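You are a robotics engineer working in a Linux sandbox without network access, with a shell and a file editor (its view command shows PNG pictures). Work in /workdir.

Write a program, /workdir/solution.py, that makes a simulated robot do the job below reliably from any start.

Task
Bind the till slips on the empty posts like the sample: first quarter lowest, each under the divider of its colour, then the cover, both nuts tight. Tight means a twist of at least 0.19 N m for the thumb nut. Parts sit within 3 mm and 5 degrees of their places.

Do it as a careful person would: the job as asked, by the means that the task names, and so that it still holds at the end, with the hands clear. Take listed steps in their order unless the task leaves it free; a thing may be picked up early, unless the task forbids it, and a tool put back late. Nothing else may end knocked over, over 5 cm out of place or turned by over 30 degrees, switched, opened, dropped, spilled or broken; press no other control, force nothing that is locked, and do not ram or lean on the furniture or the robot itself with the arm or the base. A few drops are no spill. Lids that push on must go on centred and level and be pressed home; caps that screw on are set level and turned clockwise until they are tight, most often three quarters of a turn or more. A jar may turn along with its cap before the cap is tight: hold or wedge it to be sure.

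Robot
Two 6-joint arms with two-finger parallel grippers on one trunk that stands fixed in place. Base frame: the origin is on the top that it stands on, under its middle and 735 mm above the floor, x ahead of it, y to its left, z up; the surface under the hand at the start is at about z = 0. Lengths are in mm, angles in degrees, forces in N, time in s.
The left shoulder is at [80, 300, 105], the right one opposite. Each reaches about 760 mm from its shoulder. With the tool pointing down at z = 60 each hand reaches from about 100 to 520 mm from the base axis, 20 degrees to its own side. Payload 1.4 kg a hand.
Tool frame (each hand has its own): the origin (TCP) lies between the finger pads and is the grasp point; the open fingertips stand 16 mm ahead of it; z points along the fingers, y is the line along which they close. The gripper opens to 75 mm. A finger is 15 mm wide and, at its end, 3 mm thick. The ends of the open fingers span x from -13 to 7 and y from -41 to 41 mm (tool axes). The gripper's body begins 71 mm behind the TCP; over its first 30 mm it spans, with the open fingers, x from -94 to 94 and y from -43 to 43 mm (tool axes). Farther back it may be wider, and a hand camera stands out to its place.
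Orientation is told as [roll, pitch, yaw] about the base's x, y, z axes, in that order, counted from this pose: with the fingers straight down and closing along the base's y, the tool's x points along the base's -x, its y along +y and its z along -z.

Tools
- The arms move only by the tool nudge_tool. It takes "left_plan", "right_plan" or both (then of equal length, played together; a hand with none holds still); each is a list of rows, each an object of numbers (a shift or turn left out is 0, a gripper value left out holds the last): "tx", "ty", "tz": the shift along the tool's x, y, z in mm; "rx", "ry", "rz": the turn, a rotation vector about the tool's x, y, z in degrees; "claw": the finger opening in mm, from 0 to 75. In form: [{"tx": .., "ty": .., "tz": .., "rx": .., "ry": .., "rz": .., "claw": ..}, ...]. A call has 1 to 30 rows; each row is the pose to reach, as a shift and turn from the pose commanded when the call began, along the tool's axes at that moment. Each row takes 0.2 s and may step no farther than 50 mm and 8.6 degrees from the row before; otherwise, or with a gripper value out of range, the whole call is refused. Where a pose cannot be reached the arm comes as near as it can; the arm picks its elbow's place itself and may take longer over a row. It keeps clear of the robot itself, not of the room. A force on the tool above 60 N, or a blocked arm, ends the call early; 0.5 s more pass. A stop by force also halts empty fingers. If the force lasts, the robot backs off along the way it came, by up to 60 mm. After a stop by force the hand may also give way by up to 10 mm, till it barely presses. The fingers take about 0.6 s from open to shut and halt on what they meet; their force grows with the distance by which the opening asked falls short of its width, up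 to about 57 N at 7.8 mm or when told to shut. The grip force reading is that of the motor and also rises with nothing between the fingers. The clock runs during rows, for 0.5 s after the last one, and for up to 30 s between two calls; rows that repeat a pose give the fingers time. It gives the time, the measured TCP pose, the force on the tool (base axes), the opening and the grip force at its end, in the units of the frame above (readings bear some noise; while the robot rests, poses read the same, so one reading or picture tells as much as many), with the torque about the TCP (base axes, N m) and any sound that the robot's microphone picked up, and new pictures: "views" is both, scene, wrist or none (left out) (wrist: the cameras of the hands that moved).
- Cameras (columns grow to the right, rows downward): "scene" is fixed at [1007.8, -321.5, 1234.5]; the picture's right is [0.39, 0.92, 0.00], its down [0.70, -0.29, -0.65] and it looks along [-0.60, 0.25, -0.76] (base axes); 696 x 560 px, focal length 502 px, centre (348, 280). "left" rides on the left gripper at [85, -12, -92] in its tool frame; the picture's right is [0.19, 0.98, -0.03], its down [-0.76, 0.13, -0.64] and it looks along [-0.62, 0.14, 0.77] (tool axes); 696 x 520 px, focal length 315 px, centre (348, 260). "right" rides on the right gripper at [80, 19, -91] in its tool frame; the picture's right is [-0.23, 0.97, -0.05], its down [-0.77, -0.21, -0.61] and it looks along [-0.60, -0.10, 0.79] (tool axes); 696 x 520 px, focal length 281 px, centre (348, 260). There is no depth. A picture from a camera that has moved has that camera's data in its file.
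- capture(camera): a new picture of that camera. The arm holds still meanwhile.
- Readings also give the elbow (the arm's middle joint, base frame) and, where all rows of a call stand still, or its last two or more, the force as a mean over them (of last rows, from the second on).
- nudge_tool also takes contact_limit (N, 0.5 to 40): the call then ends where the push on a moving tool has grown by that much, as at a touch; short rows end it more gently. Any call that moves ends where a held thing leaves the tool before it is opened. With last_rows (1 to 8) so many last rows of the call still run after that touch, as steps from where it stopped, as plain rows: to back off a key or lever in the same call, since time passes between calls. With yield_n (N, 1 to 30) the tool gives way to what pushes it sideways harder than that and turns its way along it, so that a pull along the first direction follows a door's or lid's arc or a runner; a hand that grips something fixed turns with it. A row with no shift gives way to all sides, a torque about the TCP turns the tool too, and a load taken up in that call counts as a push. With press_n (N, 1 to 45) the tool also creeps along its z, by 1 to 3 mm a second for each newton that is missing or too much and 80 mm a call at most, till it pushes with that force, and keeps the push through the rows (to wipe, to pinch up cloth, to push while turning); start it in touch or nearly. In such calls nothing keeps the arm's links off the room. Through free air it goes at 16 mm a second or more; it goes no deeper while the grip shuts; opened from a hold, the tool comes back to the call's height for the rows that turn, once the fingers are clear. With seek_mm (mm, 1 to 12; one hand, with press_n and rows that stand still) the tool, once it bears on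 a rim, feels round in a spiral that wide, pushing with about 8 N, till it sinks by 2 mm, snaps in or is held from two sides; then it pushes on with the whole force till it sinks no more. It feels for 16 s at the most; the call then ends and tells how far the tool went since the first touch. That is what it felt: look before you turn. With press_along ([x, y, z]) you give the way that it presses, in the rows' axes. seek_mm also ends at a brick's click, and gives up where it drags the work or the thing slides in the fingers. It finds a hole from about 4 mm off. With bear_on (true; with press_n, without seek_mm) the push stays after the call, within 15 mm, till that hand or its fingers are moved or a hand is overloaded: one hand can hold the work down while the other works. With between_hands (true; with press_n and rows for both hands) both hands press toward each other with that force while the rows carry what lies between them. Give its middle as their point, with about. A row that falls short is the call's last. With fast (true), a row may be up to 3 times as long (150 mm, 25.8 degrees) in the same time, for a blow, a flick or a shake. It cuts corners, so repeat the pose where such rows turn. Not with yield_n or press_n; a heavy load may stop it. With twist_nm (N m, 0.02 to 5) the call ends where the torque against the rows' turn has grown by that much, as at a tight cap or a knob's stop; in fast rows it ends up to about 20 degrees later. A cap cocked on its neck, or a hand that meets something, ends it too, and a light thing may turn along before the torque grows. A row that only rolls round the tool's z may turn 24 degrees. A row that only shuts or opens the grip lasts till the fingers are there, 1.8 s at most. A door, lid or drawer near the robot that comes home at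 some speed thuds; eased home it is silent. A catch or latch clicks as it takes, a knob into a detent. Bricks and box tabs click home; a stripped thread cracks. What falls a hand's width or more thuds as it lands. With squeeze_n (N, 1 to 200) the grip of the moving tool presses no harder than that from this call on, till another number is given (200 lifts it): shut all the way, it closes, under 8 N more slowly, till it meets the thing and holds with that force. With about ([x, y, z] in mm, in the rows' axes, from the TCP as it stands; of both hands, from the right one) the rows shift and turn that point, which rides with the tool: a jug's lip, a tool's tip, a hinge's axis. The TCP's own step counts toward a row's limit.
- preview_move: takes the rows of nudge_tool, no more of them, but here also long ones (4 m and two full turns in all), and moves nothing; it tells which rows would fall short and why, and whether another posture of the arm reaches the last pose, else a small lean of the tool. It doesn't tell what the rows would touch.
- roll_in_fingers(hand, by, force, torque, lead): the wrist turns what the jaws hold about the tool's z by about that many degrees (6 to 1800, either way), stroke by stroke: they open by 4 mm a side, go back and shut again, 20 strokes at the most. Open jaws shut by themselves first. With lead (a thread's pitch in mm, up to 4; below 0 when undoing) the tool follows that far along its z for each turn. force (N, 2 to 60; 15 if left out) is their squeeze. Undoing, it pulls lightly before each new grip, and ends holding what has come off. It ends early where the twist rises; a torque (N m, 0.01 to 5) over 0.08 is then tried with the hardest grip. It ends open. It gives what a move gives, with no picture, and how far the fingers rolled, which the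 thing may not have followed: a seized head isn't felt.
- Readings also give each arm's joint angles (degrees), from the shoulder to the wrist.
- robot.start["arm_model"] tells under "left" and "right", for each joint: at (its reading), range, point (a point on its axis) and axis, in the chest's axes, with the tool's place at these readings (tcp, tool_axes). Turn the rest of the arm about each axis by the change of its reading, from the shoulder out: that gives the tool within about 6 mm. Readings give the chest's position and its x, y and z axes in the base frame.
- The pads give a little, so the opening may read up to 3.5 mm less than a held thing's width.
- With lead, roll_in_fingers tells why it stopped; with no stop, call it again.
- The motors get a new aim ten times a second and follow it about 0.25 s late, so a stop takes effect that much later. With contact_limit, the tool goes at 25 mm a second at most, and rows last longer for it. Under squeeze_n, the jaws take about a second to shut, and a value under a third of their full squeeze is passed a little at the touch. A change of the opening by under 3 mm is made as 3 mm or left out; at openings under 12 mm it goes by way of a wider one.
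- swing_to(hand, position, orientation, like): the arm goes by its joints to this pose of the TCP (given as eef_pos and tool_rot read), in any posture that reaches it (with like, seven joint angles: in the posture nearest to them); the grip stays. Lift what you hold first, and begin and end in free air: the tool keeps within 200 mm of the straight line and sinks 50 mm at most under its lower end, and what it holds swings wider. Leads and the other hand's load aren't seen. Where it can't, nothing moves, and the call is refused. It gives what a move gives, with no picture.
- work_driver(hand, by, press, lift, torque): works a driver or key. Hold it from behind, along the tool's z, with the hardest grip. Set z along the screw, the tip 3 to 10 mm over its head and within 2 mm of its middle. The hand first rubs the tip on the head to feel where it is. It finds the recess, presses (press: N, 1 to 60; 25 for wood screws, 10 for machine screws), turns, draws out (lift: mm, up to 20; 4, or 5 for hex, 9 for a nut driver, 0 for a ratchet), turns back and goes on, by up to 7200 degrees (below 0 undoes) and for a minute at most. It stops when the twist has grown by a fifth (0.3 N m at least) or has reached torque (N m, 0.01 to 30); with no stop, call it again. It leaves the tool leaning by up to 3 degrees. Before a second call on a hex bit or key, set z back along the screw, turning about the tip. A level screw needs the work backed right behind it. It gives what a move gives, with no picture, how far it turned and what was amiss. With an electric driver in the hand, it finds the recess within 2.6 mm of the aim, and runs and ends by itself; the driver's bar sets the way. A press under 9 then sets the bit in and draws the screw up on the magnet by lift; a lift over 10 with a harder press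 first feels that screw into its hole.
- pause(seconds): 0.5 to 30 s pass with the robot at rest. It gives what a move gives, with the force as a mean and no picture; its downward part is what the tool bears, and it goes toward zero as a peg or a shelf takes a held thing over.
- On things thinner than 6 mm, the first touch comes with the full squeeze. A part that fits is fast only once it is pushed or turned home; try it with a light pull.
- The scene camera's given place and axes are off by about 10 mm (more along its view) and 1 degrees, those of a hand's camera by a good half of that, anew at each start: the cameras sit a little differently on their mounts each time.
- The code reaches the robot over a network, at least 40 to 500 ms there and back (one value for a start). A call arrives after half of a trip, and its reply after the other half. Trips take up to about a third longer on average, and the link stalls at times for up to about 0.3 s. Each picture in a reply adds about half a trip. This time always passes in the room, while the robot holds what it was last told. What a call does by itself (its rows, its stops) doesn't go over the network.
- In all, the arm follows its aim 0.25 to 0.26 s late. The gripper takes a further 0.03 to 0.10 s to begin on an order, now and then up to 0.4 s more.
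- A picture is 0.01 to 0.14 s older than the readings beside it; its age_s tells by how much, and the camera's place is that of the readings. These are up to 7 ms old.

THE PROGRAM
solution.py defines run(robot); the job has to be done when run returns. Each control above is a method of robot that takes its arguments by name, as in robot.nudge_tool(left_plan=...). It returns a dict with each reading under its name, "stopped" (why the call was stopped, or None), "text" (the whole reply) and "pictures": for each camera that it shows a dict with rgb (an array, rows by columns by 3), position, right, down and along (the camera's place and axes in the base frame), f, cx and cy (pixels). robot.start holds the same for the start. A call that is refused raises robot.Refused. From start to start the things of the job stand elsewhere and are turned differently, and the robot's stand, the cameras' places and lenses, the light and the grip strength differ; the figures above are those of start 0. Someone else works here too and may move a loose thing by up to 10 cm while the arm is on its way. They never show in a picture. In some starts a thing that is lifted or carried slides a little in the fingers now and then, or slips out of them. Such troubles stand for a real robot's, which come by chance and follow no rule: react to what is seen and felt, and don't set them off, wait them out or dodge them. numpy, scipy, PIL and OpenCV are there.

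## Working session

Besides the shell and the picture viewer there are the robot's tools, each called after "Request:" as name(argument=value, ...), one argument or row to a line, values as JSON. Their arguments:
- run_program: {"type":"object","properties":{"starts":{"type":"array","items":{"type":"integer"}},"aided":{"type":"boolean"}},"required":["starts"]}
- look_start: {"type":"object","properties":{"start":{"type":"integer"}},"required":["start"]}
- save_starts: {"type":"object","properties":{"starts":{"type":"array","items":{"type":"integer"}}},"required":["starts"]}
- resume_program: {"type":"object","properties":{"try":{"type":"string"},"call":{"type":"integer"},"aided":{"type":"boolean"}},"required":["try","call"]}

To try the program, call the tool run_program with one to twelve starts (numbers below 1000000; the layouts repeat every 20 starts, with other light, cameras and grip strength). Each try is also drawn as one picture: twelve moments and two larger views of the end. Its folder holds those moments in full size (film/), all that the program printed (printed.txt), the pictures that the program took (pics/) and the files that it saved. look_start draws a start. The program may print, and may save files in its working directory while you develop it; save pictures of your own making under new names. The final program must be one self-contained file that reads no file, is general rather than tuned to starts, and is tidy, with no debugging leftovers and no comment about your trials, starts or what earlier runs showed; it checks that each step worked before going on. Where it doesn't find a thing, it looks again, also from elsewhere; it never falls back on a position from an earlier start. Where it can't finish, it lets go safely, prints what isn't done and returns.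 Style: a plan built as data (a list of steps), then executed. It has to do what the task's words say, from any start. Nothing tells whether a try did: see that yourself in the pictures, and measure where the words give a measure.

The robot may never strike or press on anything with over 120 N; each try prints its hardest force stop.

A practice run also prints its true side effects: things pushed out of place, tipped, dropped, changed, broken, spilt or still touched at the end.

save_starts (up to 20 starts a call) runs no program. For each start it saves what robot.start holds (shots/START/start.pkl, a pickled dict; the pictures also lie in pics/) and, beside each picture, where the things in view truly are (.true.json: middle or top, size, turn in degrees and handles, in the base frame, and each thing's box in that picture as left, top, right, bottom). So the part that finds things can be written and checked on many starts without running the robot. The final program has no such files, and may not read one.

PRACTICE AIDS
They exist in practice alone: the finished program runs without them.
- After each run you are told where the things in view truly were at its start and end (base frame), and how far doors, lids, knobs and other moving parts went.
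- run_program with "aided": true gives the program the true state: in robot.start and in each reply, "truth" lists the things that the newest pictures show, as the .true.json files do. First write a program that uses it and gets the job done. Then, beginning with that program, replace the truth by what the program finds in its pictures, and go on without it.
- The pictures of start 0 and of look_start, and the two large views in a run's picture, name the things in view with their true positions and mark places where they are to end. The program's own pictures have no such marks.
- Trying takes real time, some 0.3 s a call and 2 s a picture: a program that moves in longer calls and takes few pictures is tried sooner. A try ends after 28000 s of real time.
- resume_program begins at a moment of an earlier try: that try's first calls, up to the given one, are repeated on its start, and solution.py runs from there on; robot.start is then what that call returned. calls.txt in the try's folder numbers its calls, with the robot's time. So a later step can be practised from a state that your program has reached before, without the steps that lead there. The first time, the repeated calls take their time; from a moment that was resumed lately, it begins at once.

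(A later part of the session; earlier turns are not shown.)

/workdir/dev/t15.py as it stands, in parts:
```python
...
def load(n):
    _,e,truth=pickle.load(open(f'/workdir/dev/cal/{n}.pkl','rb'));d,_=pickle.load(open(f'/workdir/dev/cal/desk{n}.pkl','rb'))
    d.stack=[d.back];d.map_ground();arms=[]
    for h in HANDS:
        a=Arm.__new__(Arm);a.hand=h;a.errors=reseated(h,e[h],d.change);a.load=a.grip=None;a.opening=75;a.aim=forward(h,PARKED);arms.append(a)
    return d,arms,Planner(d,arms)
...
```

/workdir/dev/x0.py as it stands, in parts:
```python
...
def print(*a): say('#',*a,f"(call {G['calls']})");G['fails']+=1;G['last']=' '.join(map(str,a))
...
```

```bash
cd /workdir; cat src/50_desk.py; cat dev/x0.py; cat dev/build.sh; cat dev/t15.py; sed -n 1,70p src/20_calibration.py
```

```text
# ---------------------------------------------------------------- what lies where

QUARTERS = ("yellow", "green", "blue", "pink")
SIGN_BOX = np.array([[-70, 32, -70], [70, 112, 50.0]])       # where the sign stands, seen from the sample
POST_BOX = np.array([[-POST_RADIUS, -POST_RADIUS, -POST_HEIGHT], [POST_RADIUS, POST_RADIUS, 0]])
PAD_THICKNESS = 3.6


def overlap(first, second, margin=0.0):
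    """Points of the first part's face that lie over or under the second part."""
    points = apply(first.pose, grid(*(np.linspace(low, high, count) for low, high, count in zip(*first.box, (40, 15, 1)))))
    local = apply(inv(second.pose), points)[:, :2]
    return points[((local > second.box[0, :2] - margin) & (local < second.box[1, :2] + margin)).all(1)]


def same_place(first, second):
    between = inv(first) @ second
    return abs(between[0, 3]) < 60 and abs(between[1, 3]) < 20 and abs(between[0, 0]) > 0.95


class Desk:
    """The parts and the fixed things around them."""

    def __init__(self):
        self.bundles = [Part(f"{colour} bundle", "bundle", colour) for colour in QUARTERS]
        self.dividers = [Part(f"{colour} divider", "divider", colour, TAB_PITCH * (1.5 - k)) for k, colour in enumerate(QUARTERS)]
        self.cover, self.back, self.sample = (Part(kind, kind, "red") for kind in ("cover", "back", "sample"))
        self.nuts = [Part(f"{which} nut", "nut", "brown") for which in ("first", "second")]
        self.parts = [self.sample, self.back, *self.dividers, *self.bundles, self.cover, *self.nuts]
        self.palette, self.neutral, self.ground = {}, {}, None
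        self.stack = [self.back]                             # the back and what is on its posts

    def tips(self):
        return self.back.pose @ shift(*((HOLES + [0, 0, POST_HEIGHT]) * self.back.scale).T)

    def top(self):
        return [part for part in self.stack if part.kind != "nut"][-1]

    def seats(self, part):
        """Where the part belongs if it comes next; a nut may be turned any way."""
        level = self.top().pose @ shift(z=part.size[2])
        if part.kind != "nut":
            return level[None]
        return level @ shift(*HOLES[self.nuts.index(part)] * part.scale) @ turn(z=np.arange(0, 360, 15))

    def lying_on(self, part):
        """The loose parts that lie on this one."""
        return [other for other in self.parts[2:] if other is not part and other not in self.stack
                and np.sum(apply(inv(part.pose), overlap(other, part))[:, 2] > other.size[2] / 2) > 2]

    def solids(self, *but):
        """Pose and box of all that is known to stand on the desk."""
        found = [(part.pose, part.box) for part in self.parts if part.pose is not None and part not in but and not part.held]
        if self.back.pose is not None:
            found += [(tip, POST_BOX * self.back.scale) for tip in self.tips()]
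        return found + [(self.sample.pose, SIGN_BOX)] * (self.sample.pose is not None)

    def learn_light(self, shots):
        """Takes each camera's cast from the dark pad, and then the table's tint."""
        light = []
        for hand in HANDS:
            views = [shot.top_view(np.eye(4), (130, -300), 4, (95, 200)) for shot in shots if shot.hand == hand]
            values = np.vstack([image[quality > 0.3] for image, quality in views])
            level = values.max(1)
            self.neutral[hand] = np.median(tint(values[(level > 35) & (level < 125) & (norm(tint(values), axis=1) < 0.25)]), 0)
            light.append(tint(values[(level > 140) & (level < 253)]) - self.neutral[hand])
        self.palette = dict(TINTS, table=(*np.median(np.vstack(light), 0), 0.03))
        for shot in shots:
            shot.neutral = self.neutral[shot.hand]

    def taken(self, part, frame):
        """Whether something that could be mistaken for the part is known to lie there."""
        hidden = self.stack if part.threaded else self.stack[:self.stack.index(self.top())]
        others = [other for other in self.parts if other.pose is not None and not other.held and other not in [part, *hidden]]
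        if part.kind != "nut":
            return any(same_place(other.pose, frame) for other in others if other.kind != "nut" and (
                norm(other.tint - part.tint) < 0.45 or other in self.stack or part.kind == "bundle" and other is self.cover))
        solids = [(other.pose, other.box) for other in others if other in (*self.nuts, self.sample, self.dividers[0])]
        spots = [(apply(inv(place), frame[None, :3, 3])[0, :2], box[:, :2])
                 for place, box in solids + [(tip, 4 * POST_BOX) for tip in self.tips()]]
        return any((np.clip(spot, *box) == spot).all() for spot, box in spots)

    def matches(self, part, colours, shots, count, growth=0.01):
        """Good fits of the part at the most promising free places of a colour map, the best first."""
        starts = islice((start for start in colours.candidates(part) if not self.taken(part, start)), count)
        found = [locate(part, start, shots, self.solids(part), growth) for start in starts]
        return sorted([match for match in found if match.score > 0.1 and match.share() > 0.45
                       and match.suits(part) and not self.taken(part, match.pose)], key=lambda match: -match.score)

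    def identify(self, shots):
        """Finds all the parts in pictures of the whole desk."""
        for part in self.parts:
            part.pose, part.scale = None, 1.0
            part.tint = np.array(TINTS["pale" if part.kind == "bundle" else part.colour][:2])
        self.learn_light(shots)
        high = TopView(shots, self.palette, DESK, 56, [])
        self.settle(self.sample, [match for match in self.matches(self.sample, high, shots, 4, 4) if match.pose[2, 3] > 38])
        low, scales = TopView(shots, self.palette, DESK, 9, self.solids()), []
        for part in self.dividers[2::-1]:
            scales.append(self.settle(part, self.matches(part, low, shots, 2, 4)).scale)
            for other in self.parts:
                other.scale = float(np.median(scales))
        self.settle(self.back, [match for match in self.matches(self.back, low, shots, 3)
                                if label_contrast(self.back, match.pose, shots, self.solids()) < 0.5])
        self.settle(self.cover, self.matches(self.cover, low, shots, 3))
        self.name_pale_plates(low, shots)
        for nut in self.nuts:
            self.settle(nut, [match for match in self.matches(nut, low, shots, 15) if match.pose[2, 3] < 38])
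        scale = np.median([self.refit(part, shots, 2).scale for part in self.bundles + self.dividers])
        for part in self.parts:
            part.scale = float(scale)
            part.pose = self.refit(part, shots).pose
        self.ground = low

    def level(self):
        """Moves the base frame so that the pad, on which most things stand, is level at height 0. Gives that change."""
        feet = np.vstack([apply(part.pose, grid(part.box[:, 0] / 2 * (part.kind == "bundle"), [0], part.box[:1, 2]))
                          for part in [self.sample, self.back] * 2 + self.bundles + self.nuts])
        tilts = turn(*grid(*[np.arange(-2.5, 2.5, 0.04)] * 2).T)
        heights = apply(tilts, feet)[..., 2]
        pad = heights[:, :8].mean(1)
        best = np.argmax(np.sum(1 / (1 + ((heights - pad[:, None]) / 0.8) ** 2), 1))
        change = shift(z=-pad[best]) @ tilts[best]
        for part in self.parts:
            part.pose = change @ part.pose if LEANS[part.kind] > 1 else upright(change @ part.pose)
        return change

    def map_ground(self):
        """Notes where the pad lies, where rests stand or may be hidden on it, and where there surely is desk."""
        def hull(cells):
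            return cv2.fillConvexPoly(np.zeros_like(bare), cv2.convexHull(np.int32(cells[:, ::-1])), 1)

        ground = self.ground
        bare = np.float32(ground.of("pad") > 0.5)
        bare[:22] = 0                                        # the arms' base plates are as dark as the pad
        padded = np.float32(ndimage.binary_fill_holes(cv2.morphologyEx(bare, cv2.MORPH_CLOSE, disc(25))))
        for part in self.parts:
            corners = apply(part.pose, grid(*(part.box + [[-6, -6, 0], [6, 6, 0]]).T))
            if corners[:, 2].max() < part.size[2] + 3:
                bare = np.maximum(bare, hull(ground.cells(corners)))
        among = hull(ground.cells(np.array([part.pose for part in self.parts] + [*map(arm_foot, HANDS)])[:, :3, 3])) > 0
        wood = ndimage.binary_erosion(ground.of("table", "cream", "pink") > 0.6, disc(10))
        wood = among | ndimage.binary_propagation(wood & (ndimage.distance_transform_edt(~among) < 50), mask=wood)
        rough = cv2.morphologyEx(padded * (1 - bare), cv2.MORPH_OPEN, disc(1))
        ground.layers.update(padded=padded, rough=rough, desk=hull(np.argwhere(wood)))

    @staticmethod
    def settle(part, matches):
        if not matches:
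            raise Trouble(f"the {part.name} is not to be seen")
        part.pose = matches[0].pose
        return matches[0]

    def name_pale_plates(self, colours, shots):
        """Tells the four bundles and the pink divider apart by how their tints and their print differ."""
        parts, plates = self.bundles + self.dividers[3:], []
        found = self.matches(parts[0], colours, shots, 8) + self.matches(parts[4], colours, shots, 2)
        for match in sorted(found, key=lambda match: -match.score):
            spots = apply(match.pose, grid([-55, -45, -35, 35, 45, 55], [-15, -5, 5], [0]) * match.scale)
            bare = colours.at(colours.of("pale", "pink", "cream", "table"), spots) + 1e-6
            if not any(same_place(match.pose, frame) for frame, _ in plates):
                plates.append((match.pose, np.r_[match.tint, np.average(colours.at(colours.of("print"), spots), weights=bare)]))
        if len(plates) < 5:
            raise Trouble("not all the bundles and dividers are to be seen")
        usual = np.array([(*SLIP_TINTS[colour], 1) for colour in QUARTERS] + [(*TINTS["pink"][:2], 0)])
        order = min(permutations(plates[:5]), key=lambda row: np.var(([looks for _, looks in row] - usual) * [1, 1, 0.3], 0).sum())
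        for part, (frame, looks) in zip(parts, order):
            part.pose, part.tint = frame, looks[:2]
        self.palette["pink"] = (*parts[4].tint, TINTS["pink"][2])

    def refit(self, part, shots, growth=0.01):
        views, lean = best_shots(shots, part.pose, part.size / 2), LEANS[part.kind] / 2
        return fit(part, part.pose, views, self.solids(part), (4, 4, 3, lean, lean, 3, growth), (4, 2, 1.5, 1))

    def confirm(self, part, shots):
        """Corrects the part's pose from close pictures. Tells whether it is still about where it was."""
        lean = LEANS[part.kind] / 4 if part not in self.stack else 0.01
        for reach in (6, 9) if part.kind == "nut" else (6, 15):
            match = fit(part, part.pose, shots, self.solids(part), (reach - 1, reach - 1, reach / 4, lean, lean, 4, 0.01),
                        [step for step in (15, 12, 9, 6, 4, 3, 2, 1.5, 1) if step <= reach])
            note("confirm", part, match, shots, self)   #DEV
            if match.firm(part):
                self.move(part, match.pose)
                return True
        return False

    def gap_under(self, nut, shots):
        """How high a nut stands above its seat; infinite if it is not seen on its post."""
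        seat = self.seats(nut)[0]
        match = fit(nut, shift(z=THREAD / 2) @ seat, best_shots(shots, seat, nut.size / 2), self.solids(nut),
                    (1.5, 1.5, 3, 0.01, 0.01, 0.01, 0.01), (4, 3, 2, 1.5, 1))
        note("gap", nut, match, shots, self, seat)   #DEV
        return (match.pose - seat)[2, 3] if match.firm(nut) and norm((match.pose - seat)[:2, 3]) < 3 else np.inf

    def sits(self, part, shots):
        """Tells whether a part that was last known over its seat is seen on it. If so, it belongs to the file."""
        seat = self.seats(part)[0]
        if part.threaded or norm((part.pose - seat)[:2, 3]) > 15:
            return False
        shots = best_shots(shots, seat, part.size / 2)
        if part.kind == "nut":
            if not self.confirm(self.cover, shots) or self.gap_under(part, shots) > 2 * THREAD:
                return False
            part.pose = self.seats(part)[0]
            self.stack += [part] * (part not in self.stack)
            return True
        bound = replace(part, threaded=True)
        match = fit(bound, seat, shots, self.solids(part), (5, 5, 1.5, 0.01, 0.01, 4, 0.01), (6, 4, 3, 2, 1.5, 1))
        note("sits", bound, match, shots, self, seat)   #DEV
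        part.threaded = match.firm(bound) and match.suits(part) and abs((match.pose - seat)[2, 3]) < 3.5
        if part.threaded:
            part.pose = seat
            self.stack.append(part)
            self.move(part, match.pose)
        return part.threaded

    def find_again(self, part, shots):
        """Searches pictures for a part that has moved; a nut may have fallen on the cover. Tells whether it was found."""
        nut, top = part.kind == "nut", self.top()
        for height in [9] * (part is not top) + [top.pose[2, 3] + nut * part.size[2]] * (nut or part is top):
            colours = TopView(shots, self.palette, DESK, height, [(self.sample.pose, box) for box in (self.sample.box, SIGN_BOX)])
            found = [match for match in self.matches(part, colours, shots, 12 if nut else 4)
                     if match.firm(part) and abs(match.pose[2, 3] - height) < (5 if part is top else 25)]
            if found:
                best = max(found, key=lambda match: match.score - 4 * norm(match.tint - part.tint) * (not nut))
                note("found", part, best, shots, self)   #DEV
                if nut and part in self.stack:
                    self.stack.remove(part)
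                self.move(part, best.pose)
                return True
        return False

    def move(self, part, frame):
        """Notes a part's new pose; what is on the posts moves as one."""
        if part not in self.stack:
            part.pose = frame
            return
        change = upright(frame) @ inv(part.pose)
        for plate in self.stack:
            plate.pose = change @ plate.pose



import pickle,os,hashlib,time,traceback,copy,builtins
np.set_printoptions(precision=1,suppress=True,linewidth=200,floatmode='fixed')
LOG=[];G=dict(calls=0,truth={},fails=0)
def say(*a):
    with open('log.txt','a') as f: builtins.print(*a,file=f)
def print(*a): say('#',*a,f"(call {G['calls']})");G['fails']+=1;G['last']=' '.join(map(str,a))
def tilt_of(m): return np.degrees(np.arccos(np.clip(m[...,2,2],-1,1)))
def sh(s): return dict(s.__dict__,rgb=cv2.imencode('.png',s.rgb)[1],clear=np.packbits(s.clear))
def note(tag,part,x,*a):
    if isinstance(x,Match):
        sides=np.abs(part.outline()[:,4])>.7;d=a[1]
        say(f"{len(LOG):3d} {tag} {part.name}",six_of(inv(a[2] if len(a)>2 else part.pose)@x.pose),f"sh {x.share(sides):.2f} {x.share(~sides):.2f} n {x.seen.sum():.0f} dt {norm(x.tint-part.tint):.2f}",'' if x.firm(part) else 'NO')
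        LOG.append(0);pickle.dump(dict(tag=tag,part=dict(part.__dict__),match=x.__dict__,shots=[sh(s) for s in a[0]],parts=[dict(p.__dict__) for p in d.parts],stack=[p.name for p in d.stack],palette=d.palette),open(f'n{len(LOG)-1:03d}.pkl','wb'))
    elif isinstance(x,Leg): say(f"    leg {part.name} {x.arm.hand} off {apply(x.grip,[[0,0,16]])[0,0]:.0f} lean {np.degrees(np.arcsin(x.grip[2,0])):.0f} roll {np.degrees(np.arcsin(x.grip[2,1])):.0f} last {x.last} cost {x.cost:.1f} at",part.pose[:3,3],f"call {G['calls']}")
    else: say(f"    {tag} short {a[0]:.1f} at",six_of(inv(a[1])@x.tool)[:3],*[v[:3] for v in a[2:]],'F',x.reply[x.hand+'_ft_force'])
def save(job,f):
    d=job.desk;pickle.dump(([{k:v for k,v in a.__dict__.items() if k in('errors','mount','aim','aim_unsure','drift')} for a in job.arms],[p.__dict__ for p in d.parts],d.palette,d.neutral,[p.name for p in d.stack],G['survey']),open(f,'wb'))
def restore(job,f):
    d=job.desk;arms,parts,d.palette,d.neutral,st,G['survey']=pickle.load(open(f,'rb'));g,views=pickle.load(open(G['survey'],'rb'))
    for p,v in zip(d.parts+job.arms,parts+arms): p.__dict__.update(v)
    d.ground=TopView.__new__(TopView);d.ground.__dict__=g;d.stack=[p for n in st for p in d.parts if p.name==n]
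    for h,q,v in views:
        s=Shot.__new__(Shot);s.__dict__=v;s.rgb=cv2.imdecode(v['rgb'],1);s.clear=np.unpackbits(v['clear'])[:s.rgb[...,0].size].reshape(s.rgb.shape[:2])>0;job.views.append((job.arms[HANDS.index(h)],q,s))
def remark(a,n):
    G['calls']+=1
    odd=[l for l in a.reply['text'].split('\n') if l and not l.startswith(('time_s','left_','right_','chest ')) and 'joints allow' not in l and '.png' not in l and 'mean' not in l[:40] and 'torque grew' not in l]
    miss=six_of(inv(a.aim)@forward(a.hand,a.joints))
    if odd or (norm(miss[:3])>9 and not (a.load and a.load.kind=='nut')): say('    !',a.hand,a.reply['time_s'],'call',G['calls'],n,miss,a.joints,a.opening,' | '.join(odd)[:400])
    if a.reply.get('truth'): G['truth'][G['calls']]=a.reply['truth']
def turned(a,nut,tag):
    N=[x for x in a.reply.get('truth') or [] if x['name']=='thumb nut' and norm(x['centre'][:2]-nut.pose[:2,3])<25];B=[x['yaw'] for x in a.reply.get('truth') or [] if x['name']=='file cover']
    say('   ',tag,a.twist,'lag %.1f'%(inverse(a.hand,a.aim)-a.joints)[5],'hand %.1f'%yaw_of(a.tool),'nut',[x['yaw'] for x in N],'file',B,'F',a.reply[a.hand+'_ft_force'],bool(a.reply['stopped']),'call',G['calls'])
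def verdict(robot):
    r=robot.nudge_tool(left_plan=[{}],views='scene');T=r.get('truth');out=f"t={r['time_s']:.0f} troubles {G['fails']-1}"
    if not T: return out
    by={x['name']:x for x in T};b=by['file back'];F=shift(*b['centre'])@turn(z=b['yaw']);bad=[];z=-99
    for n in [f'{c} {k}' for c in QUARTERS for k in('slip bundle','divider')]+['file cover']:
        if n not in by: bad.append(n+'?');continue
        x,y,h=apply(inv(F),[by[n]['centre']])[0];x-=6.5*('divider' in n)
        if np.hypot(x,y)>3 or abs((by[n]['yaw']-b['yaw']+180)%360-180)>4 or not(z==-99 or 1<h-z<8): bad.append(n)
        z=h
    N=[apply(inv(F),[x['centre']])[0]-[0,0,z] for x in T if x['name']=='thumb nut']
    return out+f" bad {bad} nuts {np.round(N).astype(int).tolist()}"
_carry=carry_out
def carry_out(job,step):
    if step.title=='find the parts':
        try: return _carry(job,step)
        finally:
            G['survey']=os.path.abspath('survey.pkl');pickle.dump((job.desk.ground and job.desk.ground.__dict__,[(a.hand,q,sh(s)) for a,q,s in job.views]),open('survey.pkl','wb'))
            for p in job.desk.parts:
                if p.pose is not None: say('   ',p.name,p.pose[:3,3],yaw_of(p.pose).round(),tilt_of(p.pose).round(1),round(p.scale,3))
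    if step.title.startswith(SKIP): return True
    say('##',step.title,'call',G['calls']);save(job,f"state{G['calls']}.pkl");return _carry(job,step)
_run=run
def run(robot):
    if robot.start.get('truth'): G['truth'][0]=robot.start['truth']
    try:
        if RESUME:
            folder,call,title=RESUME;G['calls']=call+1
            robot.start.update(robot.nudge_tool(left_plan=[{}],right_plan=[{}],views='wrist'))
            job=Job(robot);restore(job,f'/workdir/runs/{folder}/state{call}.pkl');plan=make_plan(job)
            ok=all(carry_out(job,s) for s in plan[[s.title for s in plan].index(title):]);print('done' if ok else 'not done')
        else: _run(robot)
    except Exception: say(traceback.format_exc());G['last']='CRASH '+traceback.format_exc()[-200:]
    v=G['last'][:60+150*('CRASH' in G['last'])]+' | '+verdict(robot);say('VERDICT',v);builtins.print(v);pickle.dump(G['truth'],open('truth.pkl','wb'))
RESUME=None;SKIP=()
#!/bin/bash
cd /workdir; cat src/*.py > dev/sol.py
if [ "$1" = final ]; then python3 - <<'P'
import glob
parts=['\n'.join(l for l in open(f).read().split('\n') if '#DEV' not in l).strip('\n') for f in sorted(glob.glob('/workdir/src/*.py'))]
open('/workdir/solution.py','w').write('\n\n\n'.join(parts)+'\n')
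P
elif [ -n "$1" ]; then cat dev/sol.py "$@" > solution.py; fi
import sys,pickle,time,os,traceback;sys.path.insert(0,'/workdir/dev')
os.environ['OMP_NUM_THREADS']='1';os.environ['OPENBLAS_NUM_THREADS']='1'
from sol import *
from mont import mont
def tilt_of(m): return np.degrees(np.arccos(np.clip(m[...,2,2],-1,1)))
cv2.setNumThreads(1)
def load(n):
    _,e,truth=pickle.load(open(f'/workdir/dev/cal/{n}.pkl','rb'));d,_=pickle.load(open(f'/workdir/dev/cal/desk{n}.pkl','rb'))
    d.stack=[d.back];d.map_ground();arms=[]
    for h in HANDS:
        a=Arm.__new__(Arm);a.hand=h;a.errors=reseated(h,e[h],d.change);a.load=a.grip=None;a.opening=75;a.aim=forward(h,PARKED);arms.append(a)
    return d,arms,Planner(d,arms)
def gs(g): return f"{apply(g,[[0,0,16]])[0,0]:.0f}/{np.degrees(np.arcsin(g[2,0])):.0f}"+('r' if abs(g[2,1])>.02 else '')
def one(n):
    d,arms,P=load(n);out=f'{n}';g=d.ground;t=time.time()
    im=(np.dstack([g.of('rough'),g.of('desk')*.4,g.of('padded')*.6])*255).astype(np.uint8)
    def draw(p,c): cv2.polylines(im,[cv2.convexHull(np.int32((apply(p.pose,grid(*p.box.T))[:,:2]-g.corner)[:,::-1]/2))],True,c)
    for p in d.parts: draw(p,(255,255,255))
    def go(a,T,k):
        q=a.column(a.joints_for(T))[k];P.route(a,q);a.aim=forward(a.hand,q)
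    def move(p,aside):
        nonlocal out
        for o in d.lying_on(p): move(o,True)
        out+=' | '+p.name[0]+p.kind[0].upper()+'*'*aside
        for k in range(4):
            L=P.leg(p,aside)
            if not L or (n==103 and p.name=='pink bundle' and k==0):
                a,s,e=P.shove(p);out+=f" SHOVE {a.hand} {s[:3,3].round()} {e[:3,3].round()} lean {180-tilt_of(s):.0f} {a.joints_for(s).round()}";go(a,s,6);p.pose=shift(*unit((e-s)[:3,3])*40)@p.pose;continue
            a=L.arm;out+=f" {a.hand[0].upper()}{gs(L.grip)}"+(f"({L.cost:.0f})" if L.cost>8 else '')
            go(a,p.pose@L.grip,0);a.load,a.grip,p.held=p,L.grip,True;go(a,L.place@L.grip,14 if L.last else 0);a.load=None;p.held=False
            p.pose=L.place
            if not L.last: draw(p,(255,255,0))
            if L.last or aside: return
    for p in [x for pair in zip(d.bundles,d.dividers) for x in pair]+[d.cover]+d.nuts:
        try: move(p,False)
        except Trouble as x: out+=f' !!{x}';arms[0].load=arms[1].load=None
        p.pose=d.seats(p)[0];d.stack.append(p)
        if p.kind=='nut':
            try: a,G=P.stroke(p);out+=f" S{a.hand[0]}{len(G)}/{180-tilt_of(G[0]):.0f}"
            except Trouble as x: out+=f' !!{x}'
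    return out.replace('-0','0').replace('0/0','')+f' t={time.time()-t:.0f}',im[:,120:680]
if __name__=='__main__':
    from multiprocessing import Pool
    ns=list(map(int,sys.argv[1:])) or list(range(100,120));R=Pool(2).map(one,ns)
    for o,_ in R: print(o)
    mont([r[1] for r in R],'/workdir/v/a.png',4,.68,ns)
# ---------------------------------------------------------------- pictures and calibration

# What is unknown about an arm, with its usual size: joint offsets, the camera's seat, the arm's seat on the desk.
ERROR_SIZES = np.array([0.6, 0.4, 0.4, 2.3, 1.5, 2.5] + [4, 4, 8, 0.4, 0.4, 0.2] + [1, 1, 2, 0.2, 0.2, 0.01])
POSE_NOISE = np.array([0.3, 0.3, 0.3, 0.06, 0.06, 0.06])
DESK = np.array([[70, -620], [700, 780.0]])                  # the area in which things are looked for

FINGER = np.array([[5.5, 0, 16], [5.5, 3, 16], [-7, 0, 16], [-7, 3, 16], [-20, 18, -25], [6, 0, -61], [6, 27, -61],
                   [-52, 29, -60], [-56, 0, -60], [10, 0, -76], [6, 27, -76], [-56, 0, -76]])      # y counts from its inner face
PALM = grid([-90, 0], [-60, 60], [-62, -100])


def tool_pose(hand, errors, joints):
    """Where the tool truly is when the joints read so."""
    joints = np.asarray(joints, float)
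    return arm_seat(hand, errors) @ forward(hand, joints + unread(errors[..., :6], joints))


def arm_foot(hand):
    return shift(*apply(MIRROR[hand], JOINT_POINTS[:1])[0])


def arm_seat(hand, errors):
    return arm_foot(hand) @ motion(errors[..., 12:]) @ inv(arm_foot(hand))


def reseated(hand, errors, change):
    """The same errors for a base frame in which everything is moved by the change."""
    return np.r_[errors[:12], six_of(inv(arm_foot(hand)) @ change @ arm_seat(hand, errors) @ arm_foot(hand))]


class Shot:
    """A picture of a hand camera with the readings that belong to it."""

    def __init__(self, hand, picture, mount, opening, drift, errors):
        self.hand, self.rgb, self.mount, self.opening = hand, np.ascontiguousarray(picture["rgb"]), mount, opening
        self.lens = np.array([[picture["f"], 0, picture["cx"] - 0.5], [0, picture["f"], picture["cy"] - 0.5], [0, 0, 1]])
        self.joints = inverse(hand, self.stated_pose(picture) @ inv(mount))
        self.joints[0] -= BASE_PLAY * drift
        self.place(errors)

    @staticmethod
    def stated_pose(picture):
        axes = np.stack([picture["right"], picture["down"], picture["along"]], 1)
        return pose(Rotation.from_matrix(axes).as_matrix(), picture["position"])

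    def camera_for(self, errors, noise):
        return tool_pose(self.hand, errors, self.joints) @ self.mount @ motion(errors[..., 6:12]) @ motion(noise)

    def place(self, errors, noise=np.zeros(6)):
        """Sets the true camera and tool poses, and the mask of what the hand itself leaves in view."""
        self.camera = self.camera_for(errors, noise)
        self.tool = self.camera @ inv(self.mount @ motion(errors[6:12]))
        fingers = [(FINGER + [0, self.opening / 2, 0]) * [1, side, 1] for side in (-1, 1)]
        self.clear = ~self.cover([apply(self.tool, solid) for solid in fingers + [PALM]], 4)

    def project(self, points):
        local = (np.asarray(points, float) - self.camera[:3, 3]) @ self.camera[:3, :3]
        return local[..., :2] / np.maximum(local[..., 2:], 5) * self.lens[0, 0] + self.lens[:2, 2]

    def rays(self, pixels):
        """Directions of pixels in the camera's own axes."""
        return unit(np.c_[(pixels - self.lens[:2, 2]) / self.lens[0, 0], np.ones(len(pixels))])

    def cover(self, solids, margin):
        """Mask of the pixels on which convex solids appear."""
        mask = np.zeros(self.rgb.shape[:2], np.uint8)
        for solid in solids:
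            cv2.fillConvexPoly(mask, cv2.convexHull(np.round(self.project(solid)).astype(np.int32)), 1)
        return cv2.dilate(mask, disc(margin)) > 0
```

```bash
cd /workdir; ls runs | tail -30; ls runs/*108298* | head -30; ls shots | tr '\n' ' '
```

```text
030_start119
030_start120
031_start2968
031_start3484
031_start4847
031_start5201
031_start6605
031_start7342
031_start8726
031_start9163
032_start108298
032_start15309
032_start219319
032_start27430
032_start31551
032_start320440
032_start48672
032_start52793
032_start63814
032_start74935
032_start86056
032_start97177
038_start63814
038_start86056
039_start114
039_start115
039_start116
040_start200
040_start207
040_start212
calls.txt
film
film.png
pics
printed.txt
solution.py
0 1 10 108298 11 12 13 14 15 16 17 18 19 2 20 200 201 202 203 204 205 206 207 208 209 21 210 211 212 213 214 215 216 217 218 219 22 220 221 222 223 224 225 226 227 228 229 230 231 232 233 234 235 236 237 238 239 240 241 242 243 244 245 246 247 248 249 250 251 252 253 254 255 256 257 258 259 260 261 262 263 264 265 266 267 268 269 270 271 272 273 274 275 276 277 278 279 3 30 4 40 41 5 6 63814 7 8 9 
```

Request:
look_start(
  start=108298,
)

```text
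time_s: 0.0
left_eef_pos: [397.4, 296.7, 108.9]
left_tool_rot: [-0.2, 1.4, 0.1]
left_ft_force: [-0.2, 0.7, 0.9]
left_ft_torque: [-0.02, -0.02, -0.01]
left_grip_width: 75.0
left_grip_force: 0.0
left_joint angles: [0.4, 25.8, 0.0, 76.7, 78.9, 89.8, 0.4]
left_elbow: [195.1, 299.1, 343.0]
right_eef_pos: [397.7, -296.5, 116.4]
right_tool_rot: [0.3, 2.2, 0.3]
right_ft_force: [0.1, -0.1, 0.2]
right_ft_torque: [-0.03, -0.02, 0.0]
right_grip_width: 75.0
right_grip_force: 0.1
right_joint angles: [0.4, 26.8, 0.0, 73.8, 81.6, 89.7, 0.2]
right_elbow: [199.0, -299.1, 341.0]
chest position: [-0.0, -0.0, 105.0]
chest axes: [[1.0, 0.0, 0.0], [0.0, 1.0, 0.0], [0.0, 0.0, 1.0]]
pictures: runs/041_start108298/pics/000_scene.png, runs/041_start108298/pics/000_right.png, runs/041_start108298/pics/000_left.png
```

View /workdir/runs/041_start108298/pics/000_scene.png

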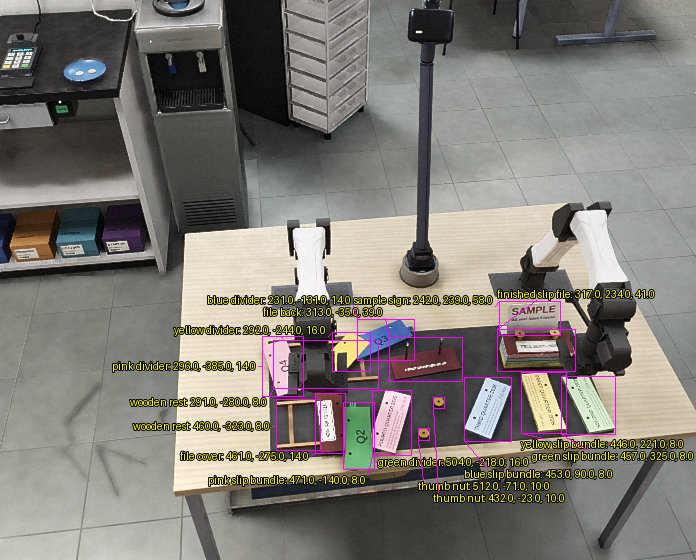

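```bash
cd /workdir; python3 -c "
import json,glob
for f in glob.glob('shots/108298/pics/*scene*.true.json')+glob.glob('shots/108298/*.true.json'):
    for x in json.load(open(f)) if isinstance(json.load(open(f)),list) else json.load(open(f)).get('things',[]): print(x)
    break
"; ls shots/108298 shots/108298/pics; ls runs/032_start108298/pics | head -50
```

```text
{'name': 'file back', 'centre': [313.0, -35.0, 39.0], 'size': [166.0, 68.0, 71.0], 'yaw': 97.0, 'tilt': 0, 'foot_top_z': [3.0, 74.0], 'box': [389, 337, 462, 381]}
{'name': 'yellow slip bundle', 'centre': [446.0, 221.0, 8.0], 'size': [158.0, 62.0, 10.0], 'yaw': 1.0, 'tilt': 0, 'foot_top_z': [3.0, 13.0], 'box': [521, 372, 566, 433]}
{'name': 'yellow divider', 'centre': [292.0, -244.0, 16.0], 'size': [172.0, 62.0, 3.0], 'yaw': -41.0, 'tilt': 178, 'foot_top_z': [12.0, 20.0], 'box': [332, 332, 370, 371]}
{'name': 'green slip bundle', 'centre': [457.0, 325.0, 8.0], 'size': [158.0, 62.0, 10.0], 'yaw': -174.0, 'tilt': 0, 'foot_top_z': [3.0, 13.0], 'box': [561, 376, 615, 434]}
{'name': 'green divider', 'centre': [504.0, -218.0, 16.0], 'size': [172.0, 62.0, 3.0], 'yaw': 178.0, 'tilt': 3, 'foot_top_z': [12.0, 20.0], 'box': [343, 402, 374, 469]}
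{'name': 'blue slip bundle', 'centre': [453.0, 90.0, 8.0], 'size': [158.0, 62.0, 10.0], 'yaw': 149.0, 'tilt': 0, 'foot_top_z': [3.0, 13.0], 'box': [464, 377, 511, 441]}
{'name': 'blue divider', 'centre': [231.0, -131.0, 14.0], 'size': [172.0, 62.0, 3.0], 'yaw': 113.0, 'tilt': 2, 'foot_top_z': [11.0, 18.0], 'box': [357, 319, 414, 360]}
{'name': 'pink slip bundle', 'centre': [471.0, -140.0, 8.0], 'size': [158.0, 62.0, 10.0], 'yaw': 158.0, 'tilt': 0, 'foot_top_z': [3.0, 13.0], 'box': [372, 390, 411, 455]}
{'name': 'pink divider', 'centre': [296.0, -385.0, 14.0], 'size': [172.0, 62.0, 3.0], 'yaw': -167.0, 'tilt': 0, 'foot_top_z': [13.0, 16.0], 'box': [262, 336, 303, 396]}
{'name': 'file cover', 'centre': [461.0, -275.0, 14.0], 'size': [162.0, 62.0, 3.0], 'yaw': 2.0, 'tilt': 0, 'foot_top_z': [13.0, 16.0], 'box': [315, 393, 345, 453]}
{'name': 'thumb nut', 'centre': [512.0, -71.0, 10.0], 'size': [24.0, 24.0, 14.0], 'yaw': 17.0, 'tilt': 0, 'foot_top_z': [3.0, 17.0], 'box': [418, 428, 429, 440]}
{'name': 'thumb nut', 'centre': [432.0, -23.0, 10.0], 'size': [24.0, 24.0, 14.0], 'yaw': -5.0, 'tilt': 0, 'foot_top_z': [3.0, 17.0], 'box': [433, 397, 444, 408]}
{'name': 'finished slip file', 'centre': [317.0, 234.0, 41.0], 'size': [166.0, 68.0, 76.0], 'yaw': 88.0, 'tilt': 0, 'foot_top_z': [3.0, 79.0], 'box': [497, 329, 575, 371]}
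{'name': 'wooden rest', 'centre': [460.0, -323.0, 8.0], 'size': [152.0, 121.0, 10.0], 'yaw': 91.0, 'tilt': 0, 'foot_top_z': [3.0, 13.0], 'box': [276, 399, 320, 450]}
{'name': 'wooden rest', 'centre': [291.0, -280.0, 8.0], 'size': [251.0, 127.0, 10.0], 'yaw': 91.0, 'tilt': 0, 'foot_top_z': [3.0, 13.0], 'box': [273, 340, 378, 388]}
{'name': 'sample sign', 'centre': [242.0, 239.0, 58.0], 'size': [128.0, 66.0, 110.0], 'yaw': 91.0, 'tilt': 0, 'foot_top_z': [3.0, 113.0], 'box': [499, 301, 560, 335]}
shots/108298:
pics
start.pkl

shots/108298/pics:
000_left.json
000_left.png
000_left.true.json
000_right.json
000_right.png
000_right.true.json
000_scene.json
000_scene.png
000_scene.true.json
000_left.json
000_left.png
000_right.json
000_right.png
000_scene.json
000_scene.png
014_left.json
014_left.png
016_left.json
016_left.png
019_left.json
019_left.png
021_left.json
021_left.png
024_left.json
024_left.png
026_left.json
026_left.png
029_left.json
029_left.png
032_left.json
032_left.png
034_left.json
034_left.png
037_left.json
037_left.png
041_right.json
041_right.png
043_right.json
043_right.png
046_right.json
046_right.png
048_right.json
048_right.png
051_right.json
051_right.png
053_right.json
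053_right.png
056_right.json
056_right.png
059_right.json
059_right.png
061_right.json
061_right.png
064_right.json
064_right.png
069_left.json
069_left.png
077_left.json
077_left.png
```

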